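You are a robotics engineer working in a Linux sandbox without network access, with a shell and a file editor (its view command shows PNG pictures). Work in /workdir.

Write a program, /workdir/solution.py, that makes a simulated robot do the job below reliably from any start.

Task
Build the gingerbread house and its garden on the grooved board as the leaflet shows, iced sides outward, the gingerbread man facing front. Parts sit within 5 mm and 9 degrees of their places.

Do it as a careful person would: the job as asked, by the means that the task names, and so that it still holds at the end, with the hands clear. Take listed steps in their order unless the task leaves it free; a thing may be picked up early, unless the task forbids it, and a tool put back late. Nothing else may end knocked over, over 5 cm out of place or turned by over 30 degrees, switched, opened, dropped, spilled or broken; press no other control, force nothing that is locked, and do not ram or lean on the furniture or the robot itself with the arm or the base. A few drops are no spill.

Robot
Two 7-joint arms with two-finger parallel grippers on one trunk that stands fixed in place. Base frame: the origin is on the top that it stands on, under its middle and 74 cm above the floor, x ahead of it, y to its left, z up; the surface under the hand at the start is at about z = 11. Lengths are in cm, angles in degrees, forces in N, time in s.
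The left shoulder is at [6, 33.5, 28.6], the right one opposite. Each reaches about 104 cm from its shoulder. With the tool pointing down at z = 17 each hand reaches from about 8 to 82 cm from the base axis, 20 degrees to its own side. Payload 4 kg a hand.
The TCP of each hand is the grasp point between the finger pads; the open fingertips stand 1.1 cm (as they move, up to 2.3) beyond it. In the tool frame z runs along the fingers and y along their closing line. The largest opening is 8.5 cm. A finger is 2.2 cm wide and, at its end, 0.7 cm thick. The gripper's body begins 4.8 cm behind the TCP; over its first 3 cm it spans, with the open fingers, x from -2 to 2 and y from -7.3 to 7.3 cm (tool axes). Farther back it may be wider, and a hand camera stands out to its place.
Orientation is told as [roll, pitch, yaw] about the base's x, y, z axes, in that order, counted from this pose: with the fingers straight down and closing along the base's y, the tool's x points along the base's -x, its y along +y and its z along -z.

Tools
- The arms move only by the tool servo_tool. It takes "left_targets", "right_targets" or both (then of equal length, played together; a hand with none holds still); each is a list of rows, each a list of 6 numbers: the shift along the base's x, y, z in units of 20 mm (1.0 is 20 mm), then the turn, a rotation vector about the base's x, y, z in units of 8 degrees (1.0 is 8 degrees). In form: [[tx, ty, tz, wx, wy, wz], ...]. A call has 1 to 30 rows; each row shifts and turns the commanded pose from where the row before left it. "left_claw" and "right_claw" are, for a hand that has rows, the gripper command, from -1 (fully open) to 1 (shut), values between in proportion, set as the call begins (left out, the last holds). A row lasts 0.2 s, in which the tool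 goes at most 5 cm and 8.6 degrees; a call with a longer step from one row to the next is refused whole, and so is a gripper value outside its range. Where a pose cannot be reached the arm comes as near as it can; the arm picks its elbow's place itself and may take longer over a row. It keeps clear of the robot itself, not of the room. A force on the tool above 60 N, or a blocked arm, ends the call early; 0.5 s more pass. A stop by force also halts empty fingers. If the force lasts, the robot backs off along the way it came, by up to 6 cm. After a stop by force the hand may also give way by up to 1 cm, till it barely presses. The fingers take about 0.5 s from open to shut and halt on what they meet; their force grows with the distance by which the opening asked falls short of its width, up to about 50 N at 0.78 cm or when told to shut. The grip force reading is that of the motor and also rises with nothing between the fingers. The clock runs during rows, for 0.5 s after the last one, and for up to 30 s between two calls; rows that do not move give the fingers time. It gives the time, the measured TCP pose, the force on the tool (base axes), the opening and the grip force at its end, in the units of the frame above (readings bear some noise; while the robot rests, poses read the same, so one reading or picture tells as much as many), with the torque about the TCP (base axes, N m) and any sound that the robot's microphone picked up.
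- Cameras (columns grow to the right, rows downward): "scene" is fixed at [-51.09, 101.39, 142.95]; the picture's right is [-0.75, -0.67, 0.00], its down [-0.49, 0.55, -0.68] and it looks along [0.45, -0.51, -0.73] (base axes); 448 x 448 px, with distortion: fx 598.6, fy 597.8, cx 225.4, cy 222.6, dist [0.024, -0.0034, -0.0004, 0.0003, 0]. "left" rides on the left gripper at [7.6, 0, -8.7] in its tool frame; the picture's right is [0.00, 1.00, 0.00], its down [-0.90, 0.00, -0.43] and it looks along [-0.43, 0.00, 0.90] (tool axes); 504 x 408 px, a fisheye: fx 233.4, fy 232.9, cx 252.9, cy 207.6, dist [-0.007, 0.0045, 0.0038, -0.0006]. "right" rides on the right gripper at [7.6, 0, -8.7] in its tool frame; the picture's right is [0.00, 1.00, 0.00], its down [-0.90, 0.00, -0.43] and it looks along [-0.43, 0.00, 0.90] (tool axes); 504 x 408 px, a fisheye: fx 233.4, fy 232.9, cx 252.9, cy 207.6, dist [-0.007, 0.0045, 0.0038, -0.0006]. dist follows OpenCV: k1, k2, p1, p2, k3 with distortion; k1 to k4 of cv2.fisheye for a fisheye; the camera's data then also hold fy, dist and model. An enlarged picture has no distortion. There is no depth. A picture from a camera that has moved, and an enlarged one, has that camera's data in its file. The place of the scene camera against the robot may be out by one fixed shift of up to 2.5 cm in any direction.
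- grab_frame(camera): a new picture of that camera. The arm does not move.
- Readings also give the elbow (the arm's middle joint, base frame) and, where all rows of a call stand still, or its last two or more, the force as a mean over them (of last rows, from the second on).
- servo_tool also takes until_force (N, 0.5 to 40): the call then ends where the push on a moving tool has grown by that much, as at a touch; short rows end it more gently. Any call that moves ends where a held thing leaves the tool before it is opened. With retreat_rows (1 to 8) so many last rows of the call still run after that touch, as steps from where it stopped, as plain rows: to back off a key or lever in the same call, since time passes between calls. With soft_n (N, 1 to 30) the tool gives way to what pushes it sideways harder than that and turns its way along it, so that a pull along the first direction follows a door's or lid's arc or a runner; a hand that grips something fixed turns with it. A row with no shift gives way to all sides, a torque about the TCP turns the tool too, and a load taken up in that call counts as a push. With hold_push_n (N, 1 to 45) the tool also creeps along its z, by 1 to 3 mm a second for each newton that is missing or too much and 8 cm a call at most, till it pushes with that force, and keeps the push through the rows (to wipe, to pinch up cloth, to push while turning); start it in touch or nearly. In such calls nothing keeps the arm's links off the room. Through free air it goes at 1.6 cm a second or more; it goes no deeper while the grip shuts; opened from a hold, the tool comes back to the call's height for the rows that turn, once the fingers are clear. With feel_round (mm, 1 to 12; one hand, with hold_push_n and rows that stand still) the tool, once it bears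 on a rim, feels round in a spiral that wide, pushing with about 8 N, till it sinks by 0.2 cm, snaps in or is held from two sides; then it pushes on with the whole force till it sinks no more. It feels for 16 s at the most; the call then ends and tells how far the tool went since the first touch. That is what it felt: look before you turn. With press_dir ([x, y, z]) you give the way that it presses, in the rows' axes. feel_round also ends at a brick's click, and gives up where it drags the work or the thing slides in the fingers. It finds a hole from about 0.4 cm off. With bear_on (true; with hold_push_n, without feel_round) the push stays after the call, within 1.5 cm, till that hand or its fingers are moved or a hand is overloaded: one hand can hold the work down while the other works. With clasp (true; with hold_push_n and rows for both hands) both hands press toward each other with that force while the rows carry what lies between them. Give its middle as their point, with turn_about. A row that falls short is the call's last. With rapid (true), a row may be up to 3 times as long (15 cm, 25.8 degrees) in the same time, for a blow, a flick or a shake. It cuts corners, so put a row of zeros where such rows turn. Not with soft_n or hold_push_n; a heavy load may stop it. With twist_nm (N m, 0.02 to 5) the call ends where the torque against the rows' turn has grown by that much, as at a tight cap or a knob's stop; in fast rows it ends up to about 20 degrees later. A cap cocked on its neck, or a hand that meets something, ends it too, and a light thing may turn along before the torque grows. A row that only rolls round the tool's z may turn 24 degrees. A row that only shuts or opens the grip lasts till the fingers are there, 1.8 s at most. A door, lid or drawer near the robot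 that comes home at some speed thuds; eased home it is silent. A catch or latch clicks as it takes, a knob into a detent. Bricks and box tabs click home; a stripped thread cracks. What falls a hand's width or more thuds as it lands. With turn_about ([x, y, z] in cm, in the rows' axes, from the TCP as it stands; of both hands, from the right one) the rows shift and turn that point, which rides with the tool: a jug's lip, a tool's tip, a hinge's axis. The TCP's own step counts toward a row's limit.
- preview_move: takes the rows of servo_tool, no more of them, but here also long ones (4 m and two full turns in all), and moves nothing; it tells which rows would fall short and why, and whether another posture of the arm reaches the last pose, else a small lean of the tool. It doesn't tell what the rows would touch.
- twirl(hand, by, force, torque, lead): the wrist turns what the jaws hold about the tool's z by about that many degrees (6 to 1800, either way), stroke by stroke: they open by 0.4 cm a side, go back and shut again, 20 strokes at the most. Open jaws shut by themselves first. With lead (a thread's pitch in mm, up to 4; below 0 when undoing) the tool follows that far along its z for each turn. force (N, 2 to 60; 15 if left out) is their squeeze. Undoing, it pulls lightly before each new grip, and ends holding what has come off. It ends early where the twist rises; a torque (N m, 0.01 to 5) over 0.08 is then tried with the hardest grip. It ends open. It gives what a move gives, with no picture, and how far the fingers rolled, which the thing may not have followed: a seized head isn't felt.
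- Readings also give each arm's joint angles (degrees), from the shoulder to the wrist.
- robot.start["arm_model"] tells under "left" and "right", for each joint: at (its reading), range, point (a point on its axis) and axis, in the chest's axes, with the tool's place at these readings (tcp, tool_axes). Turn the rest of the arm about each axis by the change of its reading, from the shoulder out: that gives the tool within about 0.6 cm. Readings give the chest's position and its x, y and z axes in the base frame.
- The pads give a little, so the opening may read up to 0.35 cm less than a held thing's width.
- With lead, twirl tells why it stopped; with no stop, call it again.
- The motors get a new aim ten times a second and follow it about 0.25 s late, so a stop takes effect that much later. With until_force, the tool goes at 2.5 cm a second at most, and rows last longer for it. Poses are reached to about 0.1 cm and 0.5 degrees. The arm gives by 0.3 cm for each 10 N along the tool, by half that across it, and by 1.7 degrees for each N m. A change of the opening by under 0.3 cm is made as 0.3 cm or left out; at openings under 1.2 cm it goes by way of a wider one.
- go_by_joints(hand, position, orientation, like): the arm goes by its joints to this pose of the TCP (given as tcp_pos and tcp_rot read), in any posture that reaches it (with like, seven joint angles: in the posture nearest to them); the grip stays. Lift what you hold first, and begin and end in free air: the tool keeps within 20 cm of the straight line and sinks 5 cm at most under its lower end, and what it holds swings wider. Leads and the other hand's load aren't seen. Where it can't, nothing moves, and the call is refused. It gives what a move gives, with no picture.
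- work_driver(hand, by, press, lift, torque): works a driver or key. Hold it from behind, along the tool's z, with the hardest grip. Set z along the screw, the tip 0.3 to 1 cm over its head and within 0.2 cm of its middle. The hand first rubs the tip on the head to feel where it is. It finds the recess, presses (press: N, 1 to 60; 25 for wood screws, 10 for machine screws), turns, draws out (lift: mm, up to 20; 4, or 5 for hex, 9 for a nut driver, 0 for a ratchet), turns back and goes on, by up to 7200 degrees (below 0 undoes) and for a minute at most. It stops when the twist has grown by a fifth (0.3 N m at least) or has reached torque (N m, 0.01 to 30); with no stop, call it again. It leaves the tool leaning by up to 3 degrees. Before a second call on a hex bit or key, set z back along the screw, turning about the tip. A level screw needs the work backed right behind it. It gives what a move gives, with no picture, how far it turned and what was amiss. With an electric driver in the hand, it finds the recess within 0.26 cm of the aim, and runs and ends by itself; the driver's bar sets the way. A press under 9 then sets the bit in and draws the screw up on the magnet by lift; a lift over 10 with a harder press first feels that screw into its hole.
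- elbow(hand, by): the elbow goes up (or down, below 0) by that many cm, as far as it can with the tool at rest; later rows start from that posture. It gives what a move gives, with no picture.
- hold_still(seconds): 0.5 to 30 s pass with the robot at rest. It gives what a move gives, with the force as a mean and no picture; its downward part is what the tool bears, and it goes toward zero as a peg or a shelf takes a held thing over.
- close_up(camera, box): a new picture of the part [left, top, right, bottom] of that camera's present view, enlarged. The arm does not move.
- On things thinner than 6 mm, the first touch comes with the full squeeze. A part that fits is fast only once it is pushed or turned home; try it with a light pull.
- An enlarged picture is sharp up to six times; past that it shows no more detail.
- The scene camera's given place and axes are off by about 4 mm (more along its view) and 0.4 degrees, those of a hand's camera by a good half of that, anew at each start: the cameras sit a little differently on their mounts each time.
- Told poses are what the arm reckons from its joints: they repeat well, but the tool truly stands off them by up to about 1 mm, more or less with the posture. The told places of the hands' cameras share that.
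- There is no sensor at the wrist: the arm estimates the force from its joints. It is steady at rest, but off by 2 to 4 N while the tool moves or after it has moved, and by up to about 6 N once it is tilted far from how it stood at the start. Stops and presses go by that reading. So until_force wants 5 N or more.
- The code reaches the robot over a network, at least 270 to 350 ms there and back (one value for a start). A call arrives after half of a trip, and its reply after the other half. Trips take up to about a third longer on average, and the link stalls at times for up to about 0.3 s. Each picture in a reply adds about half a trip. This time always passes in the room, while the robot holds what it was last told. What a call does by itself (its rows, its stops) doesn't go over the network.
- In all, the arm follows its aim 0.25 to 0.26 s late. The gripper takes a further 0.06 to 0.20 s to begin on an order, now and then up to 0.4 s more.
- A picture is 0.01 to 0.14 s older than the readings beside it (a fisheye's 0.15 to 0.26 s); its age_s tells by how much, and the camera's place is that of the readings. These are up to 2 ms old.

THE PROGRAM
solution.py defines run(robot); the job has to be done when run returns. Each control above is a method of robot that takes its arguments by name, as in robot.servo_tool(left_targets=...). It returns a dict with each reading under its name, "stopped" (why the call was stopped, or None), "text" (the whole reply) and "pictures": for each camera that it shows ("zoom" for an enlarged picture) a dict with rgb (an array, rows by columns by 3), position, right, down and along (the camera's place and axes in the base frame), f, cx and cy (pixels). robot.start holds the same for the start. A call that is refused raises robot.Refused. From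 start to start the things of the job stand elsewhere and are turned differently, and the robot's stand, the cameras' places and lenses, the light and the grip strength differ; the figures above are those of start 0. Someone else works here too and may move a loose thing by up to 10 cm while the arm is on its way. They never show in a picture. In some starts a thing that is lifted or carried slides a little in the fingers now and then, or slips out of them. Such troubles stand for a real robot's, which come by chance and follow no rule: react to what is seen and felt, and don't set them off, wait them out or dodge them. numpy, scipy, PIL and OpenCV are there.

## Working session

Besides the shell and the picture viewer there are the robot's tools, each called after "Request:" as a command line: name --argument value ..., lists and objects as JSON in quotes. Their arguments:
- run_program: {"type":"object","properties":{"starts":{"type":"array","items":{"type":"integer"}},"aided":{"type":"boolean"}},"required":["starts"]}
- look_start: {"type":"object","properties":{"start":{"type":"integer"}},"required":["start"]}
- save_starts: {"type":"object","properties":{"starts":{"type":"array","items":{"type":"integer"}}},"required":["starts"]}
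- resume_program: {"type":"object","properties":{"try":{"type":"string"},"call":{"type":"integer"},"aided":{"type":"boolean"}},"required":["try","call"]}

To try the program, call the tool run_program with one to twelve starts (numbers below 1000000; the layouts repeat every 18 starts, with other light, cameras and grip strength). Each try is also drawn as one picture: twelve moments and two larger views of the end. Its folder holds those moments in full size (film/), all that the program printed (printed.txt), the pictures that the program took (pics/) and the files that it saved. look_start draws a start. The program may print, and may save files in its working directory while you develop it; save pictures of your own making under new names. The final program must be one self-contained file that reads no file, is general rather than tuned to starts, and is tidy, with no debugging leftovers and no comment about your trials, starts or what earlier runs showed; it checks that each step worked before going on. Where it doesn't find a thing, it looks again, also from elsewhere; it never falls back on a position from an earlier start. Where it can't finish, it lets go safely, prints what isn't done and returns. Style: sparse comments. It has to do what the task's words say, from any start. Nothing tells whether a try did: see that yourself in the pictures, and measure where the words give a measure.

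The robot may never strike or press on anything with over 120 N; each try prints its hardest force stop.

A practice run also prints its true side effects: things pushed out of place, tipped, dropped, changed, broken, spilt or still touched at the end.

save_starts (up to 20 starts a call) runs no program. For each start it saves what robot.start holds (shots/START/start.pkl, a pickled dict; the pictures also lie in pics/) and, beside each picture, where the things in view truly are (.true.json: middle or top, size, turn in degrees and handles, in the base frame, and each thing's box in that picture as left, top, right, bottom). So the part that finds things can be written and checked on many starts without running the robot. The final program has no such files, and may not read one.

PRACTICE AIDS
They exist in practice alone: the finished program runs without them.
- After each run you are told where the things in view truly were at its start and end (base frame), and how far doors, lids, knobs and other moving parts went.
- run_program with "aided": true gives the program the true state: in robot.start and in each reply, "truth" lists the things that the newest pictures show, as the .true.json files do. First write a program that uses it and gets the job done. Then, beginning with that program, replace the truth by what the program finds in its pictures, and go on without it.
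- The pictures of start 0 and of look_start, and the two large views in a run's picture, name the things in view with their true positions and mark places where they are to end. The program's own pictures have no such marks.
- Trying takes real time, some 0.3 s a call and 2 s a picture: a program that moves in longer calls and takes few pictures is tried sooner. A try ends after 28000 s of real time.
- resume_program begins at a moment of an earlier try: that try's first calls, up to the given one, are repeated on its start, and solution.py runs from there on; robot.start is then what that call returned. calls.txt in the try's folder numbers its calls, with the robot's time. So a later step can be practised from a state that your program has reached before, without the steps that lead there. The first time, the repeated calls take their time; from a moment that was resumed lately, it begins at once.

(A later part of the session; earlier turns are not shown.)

```bash
cd /workdir; ls; ls src dev; wc -l src/*; cat src/m0_geom.py src/m1_shapes.py
```

```text
dev
pics
runs
shots
solution.py
src
start0
dev:
a.png
b.png
base.py
c.png
core.py
kin.py
layouts.json
lg.py
m_left0.png
m_left1.png
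m_right0.png
m_right1.png
m_scene0.png
m_scene1.png
mont.py
rect.py
scenes.pkl
survey.py
t1.py
t10.py
t2.py
t3.py
t4.py
t5.py
t6.py
t7.py
t8.py
t9.py
u1.py
u2.py
u3.py
u4.py
u5.py
u6.py
x1.py
x2.py
x3.py
x4.py
x5.py
x6.py

src:
m0_geom.py
m1_shapes.py
m2_vision.py
m3_arm.py
m4_scene.py
m5_plan.py
  114 src/m0_geom.py
  223 src/m1_shapes.py
  195 src/m2_vision.py
  166 src/m3_arm.py
   90 src/m4_scene.py
  241 src/m5_plan.py
 1029 total
"""Builds the gingerbread house and its garden. Lengths are in cm, poses are 4x4 matrices."""
import itertools
from collections import Counter, namedtuple
from functools import cache, cached_property

import cv2
import numpy as np
from scipy.optimize import least_squares
from scipy.spatial.transform import Rotation

HANDS = ("left", "right")
OTHER = {"left": "right", "right": "left"}
SIDE = {"left": 1.0, "right": -1.0}


class Trouble(Exception):
    """A step did not work."""


# ---------------------------------------------------------------- geometry

def rodrigues(vector):
    return cv2.Rodrigues(np.asarray(vector, float))[0]


def rotvec(matrix):
    sine = np.array([matrix[2, 1] - matrix[1, 2], matrix[0, 2] - matrix[2, 0], matrix[1, 0] - matrix[0, 1]]) / 2
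    size, cosine = np.linalg.norm(sine), (np.trace(matrix[:3, :3]) - 1) / 2
    if cosine < -0.99:
        return Rotation.from_matrix(matrix[:3, :3]).as_rotvec()
    return sine * np.arctan2(size, cosine) / max(size, 1e-15)


def frame(rotation, position):
    pose = np.eye(4)
    pose[:3, :3], pose[:3, 3] = rotation, position
    return pose


def shift(x=0.0, y=0.0, z=0.0):
    return frame(np.eye(3), (x, y, z))


def turn(axis, degrees):
    return frame(rodrigues(np.eye(3)["xyz".index(axis)] * np.radians(degrees)), 0.0)


def nudge(six):
    return frame(rodrigues(six[3:]), six[:3])


def inverse(pose):
    return frame(pose[:3, :3].T, -pose[:3, :3].T @ pose[:3, 3])


def carry(pose, points):
    return np.asarray(points, float) @ pose[:3, :3].T + pose[:3, 3]


def difference(a, b):
    """Shift and turn from pose a to pose b, in a's axes."""
    step = inverse(a) @ b
    return np.r_[step[:3, 3], rotvec(step)]


def stride(a, b):
    """Shift and turn from pose a to pose b, in the base's axes."""
    return np.r_[b[:3, 3] - a[:3, 3], rotvec(b[:3, :3] @ a[:3, :3].T)]


def blend(a, b, fraction):
    step = stride(a, b) * fraction
    return frame(rodrigues(step[3:]) @ a[:3, :3], a[:3, 3] + step[:3])


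def lifted(pose, z):
    return shift(z=max(0.0, z - pose[2, 3])) @ pose


def unit(vectors):
    return vectors / (np.linalg.norm(vectors, axis=-1, keepdims=True) + 1e-12)


def heading(pose):
    return np.degrees(np.arctan2(pose[1, 0], pose[0, 0]))


def level(pose, z=0.0):
    return shift(pose[0, 3], pose[1, 3], z) @ turn("z", heading(pose))


def wrap(degrees):
    return (degrees + 180.0) % 360.0 - 180.0


def rectangle(x0, x1, y0, y1):
    return [(x0, y0), (x1, y0), (x1, y1), (x0, y1)]


def circle(radius, x=0.0, y=0.0, corners=20):
    angles = np.arange(corners) * 2 * np.pi / corners
    return np.c_[x + radius * np.cos(angles), y + radius * np.sin(angles)]


def mirrored(half):
    return list(half) + [(-x, y) for x, y in reversed(half) if x]


def spread(a, b, spacing, inset=0.0):
    length = np.linalg.norm(b - a)
    inset = min(inset, 0.45 * length)
    count = max(1, round((length - 2 * inset) / spacing))
    along = inset + (np.arange(count) + 0.5) / count * (length - 2 * inset)
    return a + along[:, None] * (b - a) / length


# ---------------------------------------------------------------- shapes

FLAT, UPRIGHT, SIDEWAYS = np.eye(4), turn("x", 90), turn("z", 90) @ turn("x", 90)


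def prism(ring, low, high, place):
    """The two ends, the side normals and the axis of a prism."""
    ring = np.array(ring, float)
    if cv2.contourArea(np.float32(ring), True) < 0:
        ring = ring[::-1]
    lower, upper = (carry(place, np.c_[ring, np.full(len(ring), z)]) for z in (low, high))
    return lower, upper, unit(np.cross(np.roll(lower, -1, 0) - lower, place[:3, 2])), place[:3, 2]


def edges(prisms):
    for lower, upper, sides, axis in prisms:
        for i in range(len(lower)):
            yield lower[i - 1], lower[i], sides[i - 1], -axis
            yield upper[i - 1], upper[i], sides[i - 1], axis
            if np.cross(sides[i - 1], sides[i]) @ axis > 0:
                yield lower[i], upper[i], sides[i - 1], sides[i]


def faces(prisms):
    """Polygons that cover the prisms, with sides short enough to bend in a fisheye."""
    for lower, upper, _, _ in prisms:
        for ring in (lower, upper, *np.stack([lower, np.roll(lower, -1, 0), np.roll(upper, -1, 0), upper], 1)):
            yield np.concatenate([np.linspace(a, b, 1 + int(np.linalg.norm(b - a) / 2.5), endpoint=False)
                                  for a, b in zip(ring, np.roll(ring, -1, 0))])


class Shape:
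    """A solid made of prisms, each given as (ring, low, high, placement). The first one has the colour."""

    def __init__(self, parts, colour="biscuit"):
        self.parts, self.colour = parts, colour
        self.prisms = [prism(*part) for part in parts]
        self.corners = np.concatenate([np.r_[lower, upper] for lower, upper, _, _ in self.prisms])
        self.middle = (self.corners.min(0) + self.corners.max(0)) / 2
        self.radius = np.linalg.norm(self.corners - self.middle, axis=1).max()

    @cached_property
    def faces(self):
        return list(faces(self.prisms))

    @property
    def cover(self):
        """The faces that can hide its own outline."""
        return self.faces

    @cached_property
    def cloud(self):
        points = np.concatenate([self.corners] + [spread(a, b, 0.7) for a, b, _, _ in edges(self.prisms)])
        return points[np.unique(np.round(points / 0.25), axis=0, return_index=True)[1]]

    @cached_property
    def planes(self):
        hulls = [prism(cv2.convexHull(np.float32(ring))[:, 0], *rest) for ring, *rest in self.parts]
        normals = [np.r_[sides, [-axis, axis]] for _, _, sides, axis in hulls]
        anchors = np.concatenate([np.r_[lower, lower[:1], upper[:1]] for lower, upper, _, _ in hulls])
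        starts = np.cumsum([0] + [len(n) for n in normals[:-1]])
        normals = np.concatenate(normals)
        return normals.T, (normals * anchors).sum(1), starts

    def gap(self, points):
        """A lower bound of the points' distance from the convex hulls of the prisms."""
        normals, offsets, starts = self.planes
        near = points[((points > self.corners.min(0) - 2) & (points < self.corners.max(0) + 2)).all(1)]
        return np.maximum.reduceat(near @ normals - offsets, starts, axis=1).min(initial=2.0)

    @cached_property
    def samples(self):
        return np.array([np.r_[p, unit(b - a), first, second] for a, b, first, second in edges(self.prisms[:1])
                         for p in spread(a, b, 0.25, 0.15)])

    def outline(self, eye):
        """Points, directions and outward normals of the edges that are in silhouette from eye."""
        points, along, first, second = np.split(self.samples, 4, axis=1)
        sight = eye - points
        keep = ((first * sight).sum(1) > 0) != ((second * sight).sum(1) > 0)
        return points[keep], along[keep], (first + second)[keep]


class Slab(Shape):
    """A flat block, known by the rims of its top and of the holes in it."""
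    cover = ()

    def __init__(self, ring, height, colour, holes=(), islands=()):
        super().__init__([(ring, 0.0, height, FLAT)], colour)
        rims = []
        for rings, sign, spacing in (([ring], 1, 0.4), (islands, 1, 0.35), (holes, -1, 0.3)):
            for _, top, sides, _ in (prism(each, 0.0, height, FLAT) for each in rings):
                for a, b, side in zip(top, np.roll(top, -1, 0), sides):
                    rims += [np.r_[p, unit(b - a), sign * side] for p in spread(a, b, spacing, 0.2)]
        self.rims = np.array(rims)

    def outline(self, eye):
        return np.split(self.rims, 3, axis=1)


class Post(Shape):
    """A stick with red bands and a red head, which is given as (radius, height) pairs."""

    def __init__(self, stem, bands, head):
        widest = max(head)[0]
        super().__init__([(circle(0.9 * widest, corners=10), head[1][1], head[-2][1], FLAT),
                          (circle(stem, corners=8), 0.0, head[-1][1], FLAT)], "red")
        self.stem, self.bands = stem, bands
        self.head = np.concatenate([np.c_[circle(r, corners=36), np.full(36, z)] for r, z in head])

    @cached_property
    def cover(self):
        return list(faces(self.prisms[:1]))

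    def outline(self, eye):
        up, sight = np.array([0.0, 0.0, 1.0]), unit(eye - self.head.mean(0))
        side = unit(np.cross(up, sight))
        near = np.cross(side, up)
        rows = [np.r_[self.head[np.argmax(self.head @ outward)], np.cross(outward, sight), outward]
                for outward in circle(1.0) @ [side, np.cross(sight, side)]]
        for (low, high), sign in itertools.product(self.bands, (-1, 1)):
            rows += [np.r_[sign * self.stem * side + z * up, up, sign * side] for z in np.linspace(low, high, 5)[1:4]]
            rows.append(np.r_[self.stem * near + (high if sign > 0 else low) * up, side, sign * up])
        return np.split(np.array(rows), 3, axis=1)


THICK, GROOVE, TOP, SEAT = 0.7, 0.76, 1.8, 0.6
WIDEST, TIP = 8.5, 2.35


def plate(half_outline):
    """x runs along a plate and z up from its foot; its iced side looks toward -y."""
    return Shape([(mirrored(half_outline), -THICK / 2, THICK / 2, UPRIGHT)])


def slot(x, y, length, width=GROOVE):
    return rectangle(x - length / 2, x + length / 2, y - width / 2, y + width / 2)


def box(x0, x1, y0, y1, z0, z1):
    return rectangle(x0, x1, y0, y1), z0, z1, FLAT


def rod(radius, low, high):
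    return circle(radius, corners=12), low, high, FLAT


BOARD = Slab(
    slot(0, 0, 29, 25), TOP, "white",
    holes=[slot(0, 4.5, 11.06, 12.04), slot(-2.2, -3.39, GROOVE, 2.86), slot(4.2, -6.0, 3.46)]
    + [ring for s in (-1, 1)
       for ring in (slot(s * 10.6, -4.8, 3.06), slot(s * 8.5, -10.8, 7.26), circle(0.5, s * 2.7, -10.8, 10))],
    islands=[slot(0, 4.5, 9.54, 10.52)])
RACK = Shape([box(-9.95, 9.95, -17.45, 2.45, 0.0, 1.6)])
LEAFLET = Shape([([(0.0, 0.0), (18.5, 0.0), (18.5, 26.8), (17.6, 26.8)], -21.2, 21.2, SIDEWAYS)])
MAST = Shape([rod(5.1, 0.0, 6.0), box(-10.0, 7.5, -3.2, 3.2, 6.0, 13.0), rod(2.5, 13.0, 60.0)])
COLUMN = Shape([rod(4.9, 0.0, 20.0), rod(7.2, 20.0, 34.0)])
SURROUNDINGS = Shape([box(-40.0, 40.0, -72.0, -62.0, 0.0, 70.0)])
UPPER_ARM = Shape([rod(5.5, 0.0, 42.0)])

TIERS = [(3.1, 0.0), (1.75, 2.38), (2.5, 2.38), (1.2, 4.58), (1.9, 4.58)]
EAVES = [(5.5, 0.0), (5.5, 5.3), (7.0, 6.3), (7.75, 7.1), (7.2, 7.65), (6.65, 6.95), (0.0, 12.5)]
SHAPES = {
    "wall": plate([(5.25, 0.0), (5.25, 7.4)]),
    "plain gable": plate(EAVES),
    "doorway gable": plate([(0.0, 5.7), (0.7, 5.7), (1.4, 4.8), (1.4, 0.0)] + EAVES),
    "door": plate([(1.4, 0.0), (1.4, 4.4), (0.7, 5.3)]),
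    "lower tree": plate([(1.5, 0.0), (1.5, 1.3)] + [(x, z + 1.3) for x, z in TIERS]
                        + [(0.65, 7.8), (0.38, 7.6), (0.38, 4.9)]),
    "upper tree": plate([(0.38, 3.5), (0.38, 0.3), (0.58, 0.0)] + TIERS + [(0.0, 8.0)]),
    "fence": plate([(3.6, 0.0), (3.6, 3.4), (2.88, 4.2), (2.16, 3.4), (1.44, 4.2), (0.72, 3.4), (0.0, 4.2)]),
    "man": plate([(1.7, 0.0), (1.7, 1.25), (1.05, 3.8), (2.0, 3.9), (2.3, 4.4), (2.0, 4.9), (0.6, 5.2),
                  (1.0, 5.7), (1.0, 6.45), (0.5, 7.0)]),
    "roof": Shape([box(-4.35, 4.35, -7.5, 7.5, 0.0, THICK), rod(1.05, THICK, 2.3)]),
    "chimney": Shape([(mirrored([(0.0, 1.4), (1.7, 0.0), (1.9, 0.0), (1.9, 3.8)]), -1.3, 1.3, UPRIGHT),
                      box(-2.0, 2.0, -1.4, 1.4, 3.8, 4.3)]),
    "post": Post(0.45, [(1.4, 1.8), (2.2, 2.6), (3.0, 3.4)],
                 [(0.5, 4.0), (0.75, 4.4), (0.84, 4.8), (0.84, 5.4), (0.75, 5.8), (0.55, 6.15), (0.25, 6.3)]),
}
TOPS = {
    "rack": Slab(slot(0, -7.5, 19.9, 19.9), 1.6, "biscuit"),
    "leaflet": Slab(slot(0, 8.5, 42.0, 17.0), 0.2, "red"),
    "roof": Slab(slot(0, 0, 8.7, 15.0), THICK, "biscuit"),
    "chimney": Slab(slot(0, 0, 4.0, 2.8), 4.3, "white"),
    "post": Slab(circle(0.85, corners=12), 5.2, "red"),
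}


def drawn_back(opening):
    """How far the fingertips are drawn back from where they are when shut."""
    return 1.2 * (opening / WIDEST) ** 2.7


@cache
def gripper(opening, whole=True):
    """The hand in the tool frame; without whole, only what its own camera sees of it."""
    half, back = opening / 2, drawn_back(opening)
    parts = [(mirrored([(1.6, -5.0), (4.3, -8.3), (4.3, -10.0)]), -1.85, 1.85, SIDEWAYS)]
    for side in (-1, 1):
        knuckle = [(half + 0.2, 1.45), (half + 1.5, 1.45), (half + 3.3, 2.1), (half + 3.7, 2.7), (half + 0.2, 3.3)]
        links = [(half + 3.7, 2.7 + back), (6.5 + 0.25 * half, 6.4 + 0.65 * half),
                 (6.2 + 0.2 * half, 7.3 + 0.6 * half), (3.0, 6.0 + 0.6 * half), (half + 0.2, 3.3 + back)]
        for ring, lift, width in ((rectangle(half, half + 0.7, -TIP, 1.5), back, 1.1),
                                  (rectangle(half, half + 1.4, -1.7, 2.0), back, 0.8),
                                  (knuckle, back, 1.45), (links, 0.0, 1.85)):
            parts.append(([(side * y, -h - lift) for y, h in ring], -width, width, SIDEWAYS))
    if whole:
        parts += [rod(4.1, -31.0, -10.0), box(3.5, 9.9, -1.5, 1.5, -12.5, -8.4),
                  box(-5.7, -3.0, -1.6, 1.6, -12.5, -8.3), box(3.0, 8.2, -4.6, 4.6, -18.0, -13.2)]
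    return Shape(parts)


def clearance(shape, pose, others):
    """The least gap between a shape and others, which are (shape, pose) pairs; 2 cm counts as free."""
    least, middle = 2.0, carry(pose, shape.middle)
    for other, place in others:
        if np.linalg.norm(carry(place, other.middle) - middle) < shape.radius + other.radius + least:
            relative = inverse(pose) @ place
            least = min(least, shape.gap(carry(relative, other.cloud)),
                        other.gap(carry(inverse(relative), shape.cloud)))
    return least
```

```bash
cd /workdir; cat src/m2_vision.py src/m3_arm.py
```

```text
# ---------------------------------------------------------------- vision

MOUNT = shift(7.57, 0.0, -8.73) @ turn("y", -25.49) @ turn("z", 90)

COLOURS = {
    "white": lambda r, g, b: np.minimum(np.minimum(r, g), b),
    "biscuit": lambda r, g, b: (2 * r - g - b) / (r + g + b + 0.12),
    "red": lambda r, g, b: (r - 2 * g + b) / (r + g + b + 0.12),
}


class View:
    """A picture with its lens and the place of its camera."""

    def __init__(self, picture, mount=MOUNT):
        axes = np.transpose([picture[key] for key in ("right", "down", "along")])
        self.tool = frame(Rotation.from_matrix(axes).as_matrix(), picture["position"]) @ inverse(MOUNT)
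        self.pose = self.tool @ mount
        self.rgb = np.float32(picture["rgb"]) / 255
        self.size = np.array(self.rgb.shape[1::-1])
        self.focal = np.array([picture["f"], picture.get("fy", picture["f"])])
        self.centre = np.array([picture["cx"], picture["cy"]]) - 0.5
        self.fisheye = picture["dist"] if picture.get("model") == "fisheye" else None
        self.rim = np.full(self.rgb.shape[:2], self.fisheye is not None, np.uint8)
        cv2.circle(self.rim, self.centre.astype(int).tolist(), self.size[0] // 2 - 8, 0, -1)
        self.hidden, self.own, self.layers = self.rim, [], {}

    def project(self, points):
        local = (points - self.pose[:3, 3]) @ self.pose[:3, :3]
        if self.fisheye is None:
            return local[..., :2] / np.maximum(local[..., 2:], 0.5) * self.focal + self.centre
        radius = np.linalg.norm(local[..., :2], axis=-1, keepdims=True) + 1e-9
        angle = np.arctan2(radius, local[..., 2:])
        bent = angle * np.polyval([*self.fisheye[::-1], 1.0], np.minimum(angle, 1.3) ** 2)
        return local[..., :2] / radius * bent * self.focal + self.centre

    def scale(self, points):
        """Pixels to the centimetre at the points."""
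        return self.focal[0] / np.linalg.norm(points - self.pose[:3, 3], axis=-1)

    def layer(self, colour):
        if colour not in self.layers:
            self.layers[colour] = COLOURS[colour](*cv2.split(cv2.GaussianBlur(self.rgb, (0, 0), 0.8)))
        return self.layers[colour]

    def paint(self, polygons, pose):
        mask = np.zeros_like(self.rim)
        points = carry(pose, np.concatenate(polygons))
        ahead = (points - self.pose[:3, 3]) @ self.pose[:3, 2] > 1.0
        pixels = np.round(np.clip(self.project(points), -4000, 4000) * 8).astype(np.int32)
        ends = np.cumsum([len(polygon) for polygon in polygons])
        for first, last in zip([0, *ends], ends):
            if ahead[first:last].any():
                cv2.fillPoly(mask, [pixels[first:last][ahead[first:last]]], 1, shift=3)
        return mask

    def hide(self, solids, margin=3):
        """Leaves out the robot and the solids, which are (shape, pose) pairs, from now on."""
        mask = self.rim.copy()
        for shape, pose in [*self.own, *solids]:
            mask |= self.paint(shape.faces, pose)
        self.hidden = cv2.dilate(mask, np.ones((2 * margin + 1, 2 * margin + 1), np.uint8))
        return self

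    def free(self, pixels):
        x, y = np.round(np.clip(pixels, 0, self.size - 1)).astype(int).T
        return ((pixels > 3) & (pixels < self.size - 4)).all(-1) & (self.hidden[y, x] == 0).T


def sample(image, pixels):
    pixels = np.float32(pixels)
    return cv2.remap(image, pixels[..., 0], pixels[..., 1], cv2.INTER_LINEAR, borderMode=cv2.BORDER_REPLICATE)


def visible_outline(view, shape, pose, floor=-1.0):
    """Outline points above the floor that the view can show, their pixels and outward pixel normals."""
    points, along, outward = shape.outline(carry(inverse(pose), view.pose[:3, 3]))
    pixels = view.project(carry(pose, points))
    tangent = unit(view.project(carry(pose, points + 0.01 * along)) - pixels)
    normal = np.c_[-tangent[:, 1], tangent[:, 0]]
    normal *= np.sign(((view.project(carry(pose, points + 0.01 * outward)) - pixels) * normal).sum(1))[:, None]
    keep = view.free(pixels) & (carry(pose, points)[:, 2] > floor)
    if keep.any() and shape.cover:
        keep &= sample(view.paint(shape.cover, pose), (pixels + 2.5 * normal)[None])[0] == 0
    return points[keep], pixels[keep], normal[keep]


def edge_offsets(image, pixels, normal, reach):
    """How far along each normal the image falls most steeply, and by how much."""
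    steps = np.arange(-np.ceil(reach) - 2, np.ceil(reach) + 2.1, 0.5)
    profile = sample(image, pixels[:, None] + steps[None, :, None] * normal[:, None])
    fall, steps = profile[:, :-6] - profile[:, 6:], steps[3:-3]
    best = np.argmax(fall * np.exp(-0.35 * (steps / reach) ** 2), axis=1)
    rows, inner = np.arange(len(best)), np.clip(best, 1, len(steps) - 2)
    before, peak, after = (fall[rows, inner + k] for k in (-1, 0, 1))
    fraction = np.clip(0.5 * (before - after) / np.minimum(before - 2 * peak + after, -1e-6), -1.5, 1.5)
    return steps[inner] + 0.5 * fraction, np.where(best == inner, peak, 0.0)


Fit = namedtuple("Fit", "pose expected found share covariance")


def fit(shape, pose, views, doubt, reaches, prior=None, floor=-1.0):
    """Fits the shape's outline to the views' edges, which are sought within each of the reaches in turn.

    doubt is that of the prior pose, in cm and degrees along the shape's axes. Blur makes edges swell,
    so each view's swell is fitted too.
    """
    prior = pose if prior is None else prior
    stiffness = 1.0 / np.r_[doubt[:3], np.radians(doubt[3:]), np.full(len(views), 0.3)]
    probes = [np.eye(4)] + [nudge(1e-4 * axis) for axis in np.eye(6)]
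    swell = np.zeros(len(views))
    for reach in reaches:
        matches = []
        for index, view in enumerate(views):
            points, pixels, normal = visible_outline(view, shape, pose, floor)
            if len(points):
                width = max(2.0, reach * view.scale(carry(pose, shape.middle)))
                offset, contrast = edge_offsets(view.layer(shape.colour), pixels, normal, width)
                weight = np.clip((contrast - 0.04) / 0.1, 0.0, 1.0)
                matches.append((index, points, normal, (pixels * normal).sum(1) + offset, weight, width))
        for _ in range(4):
            rows, errors = [np.diag(stiffness)], [-stiffness * np.r_[difference(prior, pose), swell]]
            expected = found = 0
            for index, points, normal, goal, weight, width in matches:
                values = (views[index].project(np.array([carry(pose @ p, points) for p in probes])) * normal).sum(2)
                error = goal - values[0] - swell[index]
                trust = np.sqrt(weight) / (1 + (error / max(0.8, 0.3 * width)) ** 2) / 1.5
                slopes = np.c_[(values[1:] - values[0]).T / 1e-4, np.eye(len(views))[[index] * len(points)]]
                rows.append(slopes * trust[:, None])
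                errors.append(error * trust)
                expected += len(points)
                found += int(((np.abs(error) < max(1.2, 0.6 * width)) & (weight > 0.3)).sum())
            system = np.vstack(rows)
            covariance = np.linalg.inv(system.T @ system)
            step = covariance @ system.T @ np.concatenate(errors)
            pose, swell = pose @ nudge(step[:6]), swell + step[6:]
    return Fit(pose, expected, found, found / max(expected, 1), covariance[:6, :6])


def search(slab, views, region, yaws, count=1, cell=0.4):
    """The best level poses for the slab's top in a region (x0, x1, y0, y1), as (contrast, pose) pairs."""
    border = np.ceil(slab.radius + np.abs(slab.middle[:2]).max())
    xs, ys = (np.arange(low - border, high + border, cell) for low, high in np.reshape(region, (2, 2)))
    grid = np.stack(np.meshgrid(xs, ys, slab.rims[0, 2], indexing="ij"), -1)[:, :, 0]
    total, weight = np.zeros((2, *grid.shape[:2]), np.float32)
    for view in views:
        pixels = view.project(grid)
        share = view.free(pixels) * view.scale(grid) ** 2
        total += share * sample(view.layer(slab.colour), pixels)
        weight += share
    seen = np.float32(weight > 0)
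    image = total / np.maximum(weight, 1e-6)
    half = int(border / cell)
    scores = []
    for yaw in yaws:
        means = []
        for depth in (-0.55, 0.45):
            cells = np.round(carry(turn("z", yaw), slab.rims[:, :3] + depth * slab.rims[:, 6:]) / cell).astype(int)
            kernel = np.zeros((2 * half + 1, 2 * half + 1), np.float32)
            np.add.at(kernel, (cells[:, 0] + half, cells[:, 1] + half), 1 / len(cells))
            means.append([cv2.filter2D(layer, -1, kernel)[half:-half, half:-half] for layer in (image, seen)])
        (inside, inner), (outside, outer) = means
        contrast = inside / np.maximum(inner, 1e-3) - outside / np.maximum(outer, 1e-3)
        scores.append(contrast * np.clip(2 * np.minimum(inner, outer) - 0.6, 0.0, 1.0))
    best, which = np.max(scores, axis=0), np.argmax(scores, axis=0)
    found = []
    for _ in range(count):
        i, j = np.unravel_index(np.argmax(best), best.shape)
        found.append((best[i, j], shift(xs[i + half], ys[j + half]) @ turn("z", yaws[which[i, j]])))
        cv2.circle(best, (int(j), int(i)), int(0.7 * slab.radius / cell), -1.0, -1)
    return found


def calibrate(views, board):
    """The cameras' true mounts and the board's pose, from each hand's views of the board."""
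    sightings = []
    for index, hand in enumerate(HANDS):
        for view in views[hand]:
            seen = fit(BOARD, board, [view], [1, 1, 1, 1, 1, 2], [1.0, 0.6, 0.4, 0.25, 0.2])
            if seen.found > 100 and seen.share > 0.6:
                noise = seen.covariance + np.diag(np.repeat([0.04, 0.0015], 3) ** 2)
                weights = np.linalg.inv(np.linalg.cholesky(noise))
                sightings.append((index, view.tool, inverse(view.pose) @ seen.pose, weights))
    doubt = np.r_[np.tile(np.repeat([0.2, 0.005], 3), 2), 2.0, 2.0, 0.03, 0.0007, 0.0007, 0.1]

    def errors(x):
        *mounts, place = (base @ nudge(six) for base, six in zip((MOUNT, MOUNT, board), x.reshape(3, 6)))
        return np.concatenate([weights @ difference(place, tool @ mounts[index] @ seen)
                               for index, tool, seen, weights in sightings] + [x / doubt])

    solution = least_squares(errors, np.zeros(18), x_scale=doubt).x.reshape(3, 6)
    return {hand: MOUNT @ nudge(six) for hand, six in zip(HANDS, solution)}, level(board @ nudge(solution[2]))


# ---------------------------------------------------------------- arms

DOWN = turn("y", 180)
BALL_RADII = np.array([5.0, 7.5, 7.5, 6.0] + [6.0] * 8)


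def hand_at(position, yaw, lean=0.0):
    """A tool pose with the fingers down, then leaned so that its camera looks farther out."""
    return shift(*position) @ turn("z", yaw) @ turn("y", -lean) @ DOWN


def paced(keys, pace=1.0):
    """Poses a row apart along the keys, easing in and out."""
    steps = [stride(a, b) for a, b in zip(keys, keys[1:])]
    lengths = [max(np.linalg.norm(s[:3]) / 4.6, np.degrees(np.linalg.norm(s[3:])) / 8.0, 1e-6) for s in steps]
    marks = np.r_[0.0, np.cumsum(lengths)] / pace
    shares = np.ones(int(np.ceil(marks[-1] + 0.999)))
    shares[[0, -1]] = 0.5
    places = np.interp(np.cumsum(shares) / shares.sum() * marks[-1], marks, np.arange(len(keys)))
    starts = np.minimum(places.astype(int), len(keys) - 2)
    return [blend(keys[i], keys[i + 1], place - i) for i, place in zip(starts, places)]


class Arm:
    """The kinematics of one arm, with joint angles in degrees."""

    def __init__(self, hand, start):
        model = start["arm_model"][hand]
        chest = frame(np.transpose(start["chest axes"]), start["chest position"])
        self.side, self.at, self.limits = SIDE[hand], np.array(model["at"]), np.array(model["range"])
        self.points = carry(chest, model["point"])
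        self.axes = unit(np.array(model["axis"]) @ chest[:3, :3].T)
        self.tool = chest @ frame(Rotation.from_matrix(np.transpose(model["tool_axes"])).as_matrix(), model["tcp"])
        self.shoulder = self.points[1]
        self.links = np.linalg.norm(np.diff([*self.points[1::2], self.tool[:3, 3]], axis=0), axis=1)

    def forward(self, joints):
        motion, points, axes = np.eye(4), np.empty((7, 3)), np.empty((7, 3))
        for i, angle in enumerate(np.radians(joints - self.at)):
            points[i], axes[i] = carry(motion, self.points[i]), motion[:3, :3] @ self.axes[i]
            rotation = rodrigues(self.axes[i] * angle)
            motion = motion @ frame(rotation, self.points[i] - rotation @ self.points[i])
        return motion @ self.tool, points, axes

    def posture(self, tool):
        """Roughly the joint angles that reach the pose with the elbow at its highest."""
        upper, fore, hand = self.links
        x, y, z = tool[:3, 3] - hand * tool[:3, 2] - self.shoulder
        bend = np.arccos(np.clip((x * x + y * y + z * z - upper ** 2 - fore ** 2) / (2 * upper * fore), -1, 1))
        swing = np.arctan2(y, x)
        pitch = np.arctan2(np.hypot(x, y), z) - np.arctan2(fore * np.sin(bend), upper + fore * np.cos(bend))
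        wrist = (rodrigues([0, 0, swing]) @ rodrigues([0, pitch + bend, 0])).T @ tool[:3, :3] * [-1, -1, 1]
        roll, flex = np.arctan2(wrist[1, 2], wrist[0, 2]), np.arccos(np.clip(wrist[2, 2], -1, 1))
        twist = np.arctan2(wrist[2, 1], -wrist[2, 0])
        return np.degrees([-self.side * swing, pitch, 0.0, bend, self.side * roll, flex, self.side * twist])

    def slack(self, joints):
        """Degrees to the nearest joint limit, stretched elbow or straight wrist."""
        limits = np.minimum(joints - self.limits[:, 0], self.limits[:, 1] - joints).min()
        return min(limits, joints[3] - 15.0, abs(joints[5]) - 8.0)

    def toward(self, joints, goal):
        """The least change of the joints that reaches the goal, as the servo makes it."""
        for _ in range(2):
            tool, points, axes = self.forward(joints)
            jacobian = np.vstack([np.cross(axes, tool[:3, 3] - points).T, axes.T])
            joints = joints + np.degrees(np.linalg.lstsq(jacobian, stride(tool, goal), rcond=None)[0])
        return joints

    def follow(self, joints, poses):
        """The postures along the poses, or None if the arm can't get through them."""
        trail = [joints]
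        for goal in poses:
            trail.append(self.toward(trail[-1], goal))
            if self.slack(trail[-1]) < min(3.0, self.slack(joints)) or np.abs(trail[-1] - trail[-2]).max() > 35.0:
                return None
        return trail

    def sweep(self, joints, goal):
        """Poses from a posture to the goal that go round the arm's own base and unwind the wrist."""
        start, end = self.forward(joints)[0], self.toward(self.posture(goal), goal)
        poses = []
        for fraction in np.linspace(0.0, 1.0, 13)[1:-1]:
            poses.append(self.forward(joints + fraction * (end - joints))[0])
            poses[-1][2, 3] = start[2, 3] + fraction * (goal[2, 3] - start[2, 3])
        return poses + [goal]

    def links_in_view(self, joints):
        points = self.forward(joints)[1]
        along = unit(points[3] - points[1])
        across = unit(np.cross(along, [1.0, 0.0, 0.01]))
        upper_arm = frame(np.c_[across, np.cross(along, across), along], points[1])
        return [(COLUMN, shift(*self.points[0, :2])), (UPPER_ARM, upper_arm)]

    def balls(self, joints):
        """Centres of the balls that cover the hand, the forearm and the upper arm."""
        tool, points, _ = self.forward(joints)
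        hand = carry(tool, [(0, 0, -1), (0, 0, -8), (4, 0, -14), (0, 0, -23)])
        return np.r_[hand, np.linspace(points[5], points[3], 4), np.linspace(points[3], points[1], 5)[1:]]


class Rig:
    """The robot, moved by poses."""

    def __init__(self, robot):
        self.robot = robot
        self.arms = {hand: Arm(hand, robot.start) for hand in HANDS}
        self.lenses = {hand: View(robot.start["pictures"][hand]) for hand in HANDS}
        self.mounts = dict.fromkeys(HANDS, MOUNT)
        self.read(robot.start)

    def read(self, reply):
        self.stopped = reply["stopped"]
        self.joints, self.opening, self.squeeze = (
            {hand: np.array(reply[f"{hand}_{key}"]) for hand in HANDS}
            for key in ("joint angles", "opening", "gripper_force"))
        self.tools = {
            hand: frame(Rotation.from_euler("xyz", reply[f"{hand}_tcp_rot"], degrees=True).as_matrix(),
                        reply[f"{hand}_tcp_pos"]) @ DOWN for hand in HANDS}

    def move(self, paths, openings=None, rest=0, **options):
        """Plays the hands' poses together, a row each, and then rests for so many rows."""
        openings = openings or {}
        count = max(map(len, paths.values()), default=0) + rest
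        rows = {}
        for hand in {*paths, *openings}:
            poses = [self.tools[hand], *paths.get(hand, [])]
            poses += poses[-1:] * (count + 1 - len(poses))
            rows[hand] = np.array([stride(a, b) for a, b in zip(poses, poses[1:])]) / np.repeat([2, np.radians(8)], 3)
        options.update({f"{hand}_claw": float(1 - 2 * min(gap, WIDEST) / WIDEST) for hand, gap in openings.items()})
        for chunk in np.array_split(np.arange(count), -(-count // 30)):
            targets = {f"{hand}_targets": rows[hand][chunk].round(5).tolist() for hand in rows}
            self.read(self.robot.servo_tool(**targets, **options))
            options = {key: value for key, value in options.items() if not key.endswith("claw")}
            if self.stopped:
                break

    def jump(self, hand, tool):
        """Goes to the pose by the joints, which also brings the elbow back to the top."""
        angles = Rotation.from_matrix((tool @ DOWN)[:3, :3]).as_euler("xyz", degrees=True)
        self.read(self.robot.go_by_joints(hand=hand, position=tool[:3, 3].tolist(), orientation=angles.tolist(),
                                          like=self.arms[hand].posture(tool).tolist()))

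    def look(self, hand, points=None):
        """A picture of the hand's camera, enlarged to the points if they are given."""
        if points is None:
            picture = self.robot.grab_frame(camera=hand)["pictures"][hand]
        else:
            lens = self.lenses[hand]
            lens.pose = self.tools[hand] @ self.mounts[hand]
            pixels = lens.project(points)
            half = np.clip(np.ptp(pixels, axis=0).max() / 2 + 12, 42, 170)
            middle = np.clip((pixels.min(0) + pixels.max(0)) / 2, half, lens.size - half)
            window = np.r_[middle - half, middle + half].astype(int).tolist()
            picture = self.robot.close_up(camera=hand, box=window)["pictures"]["zoom"]
        view = View(picture, self.mounts[hand])
        self.tools[hand] = view.tool
        view.own = self.body(hand)
        return view.hide([])

    def body(self, camera):
        """The solids of the robot that can come into that hand's pictures."""
        hands = [(gripper(round(float(self.opening[hand]), 1), hand != camera), self.tools[hand]) for hand in HANDS]
        return hands + [link for hand in HANDS for link in self.arms[hand].links_in_view(self.joints[hand])]
```

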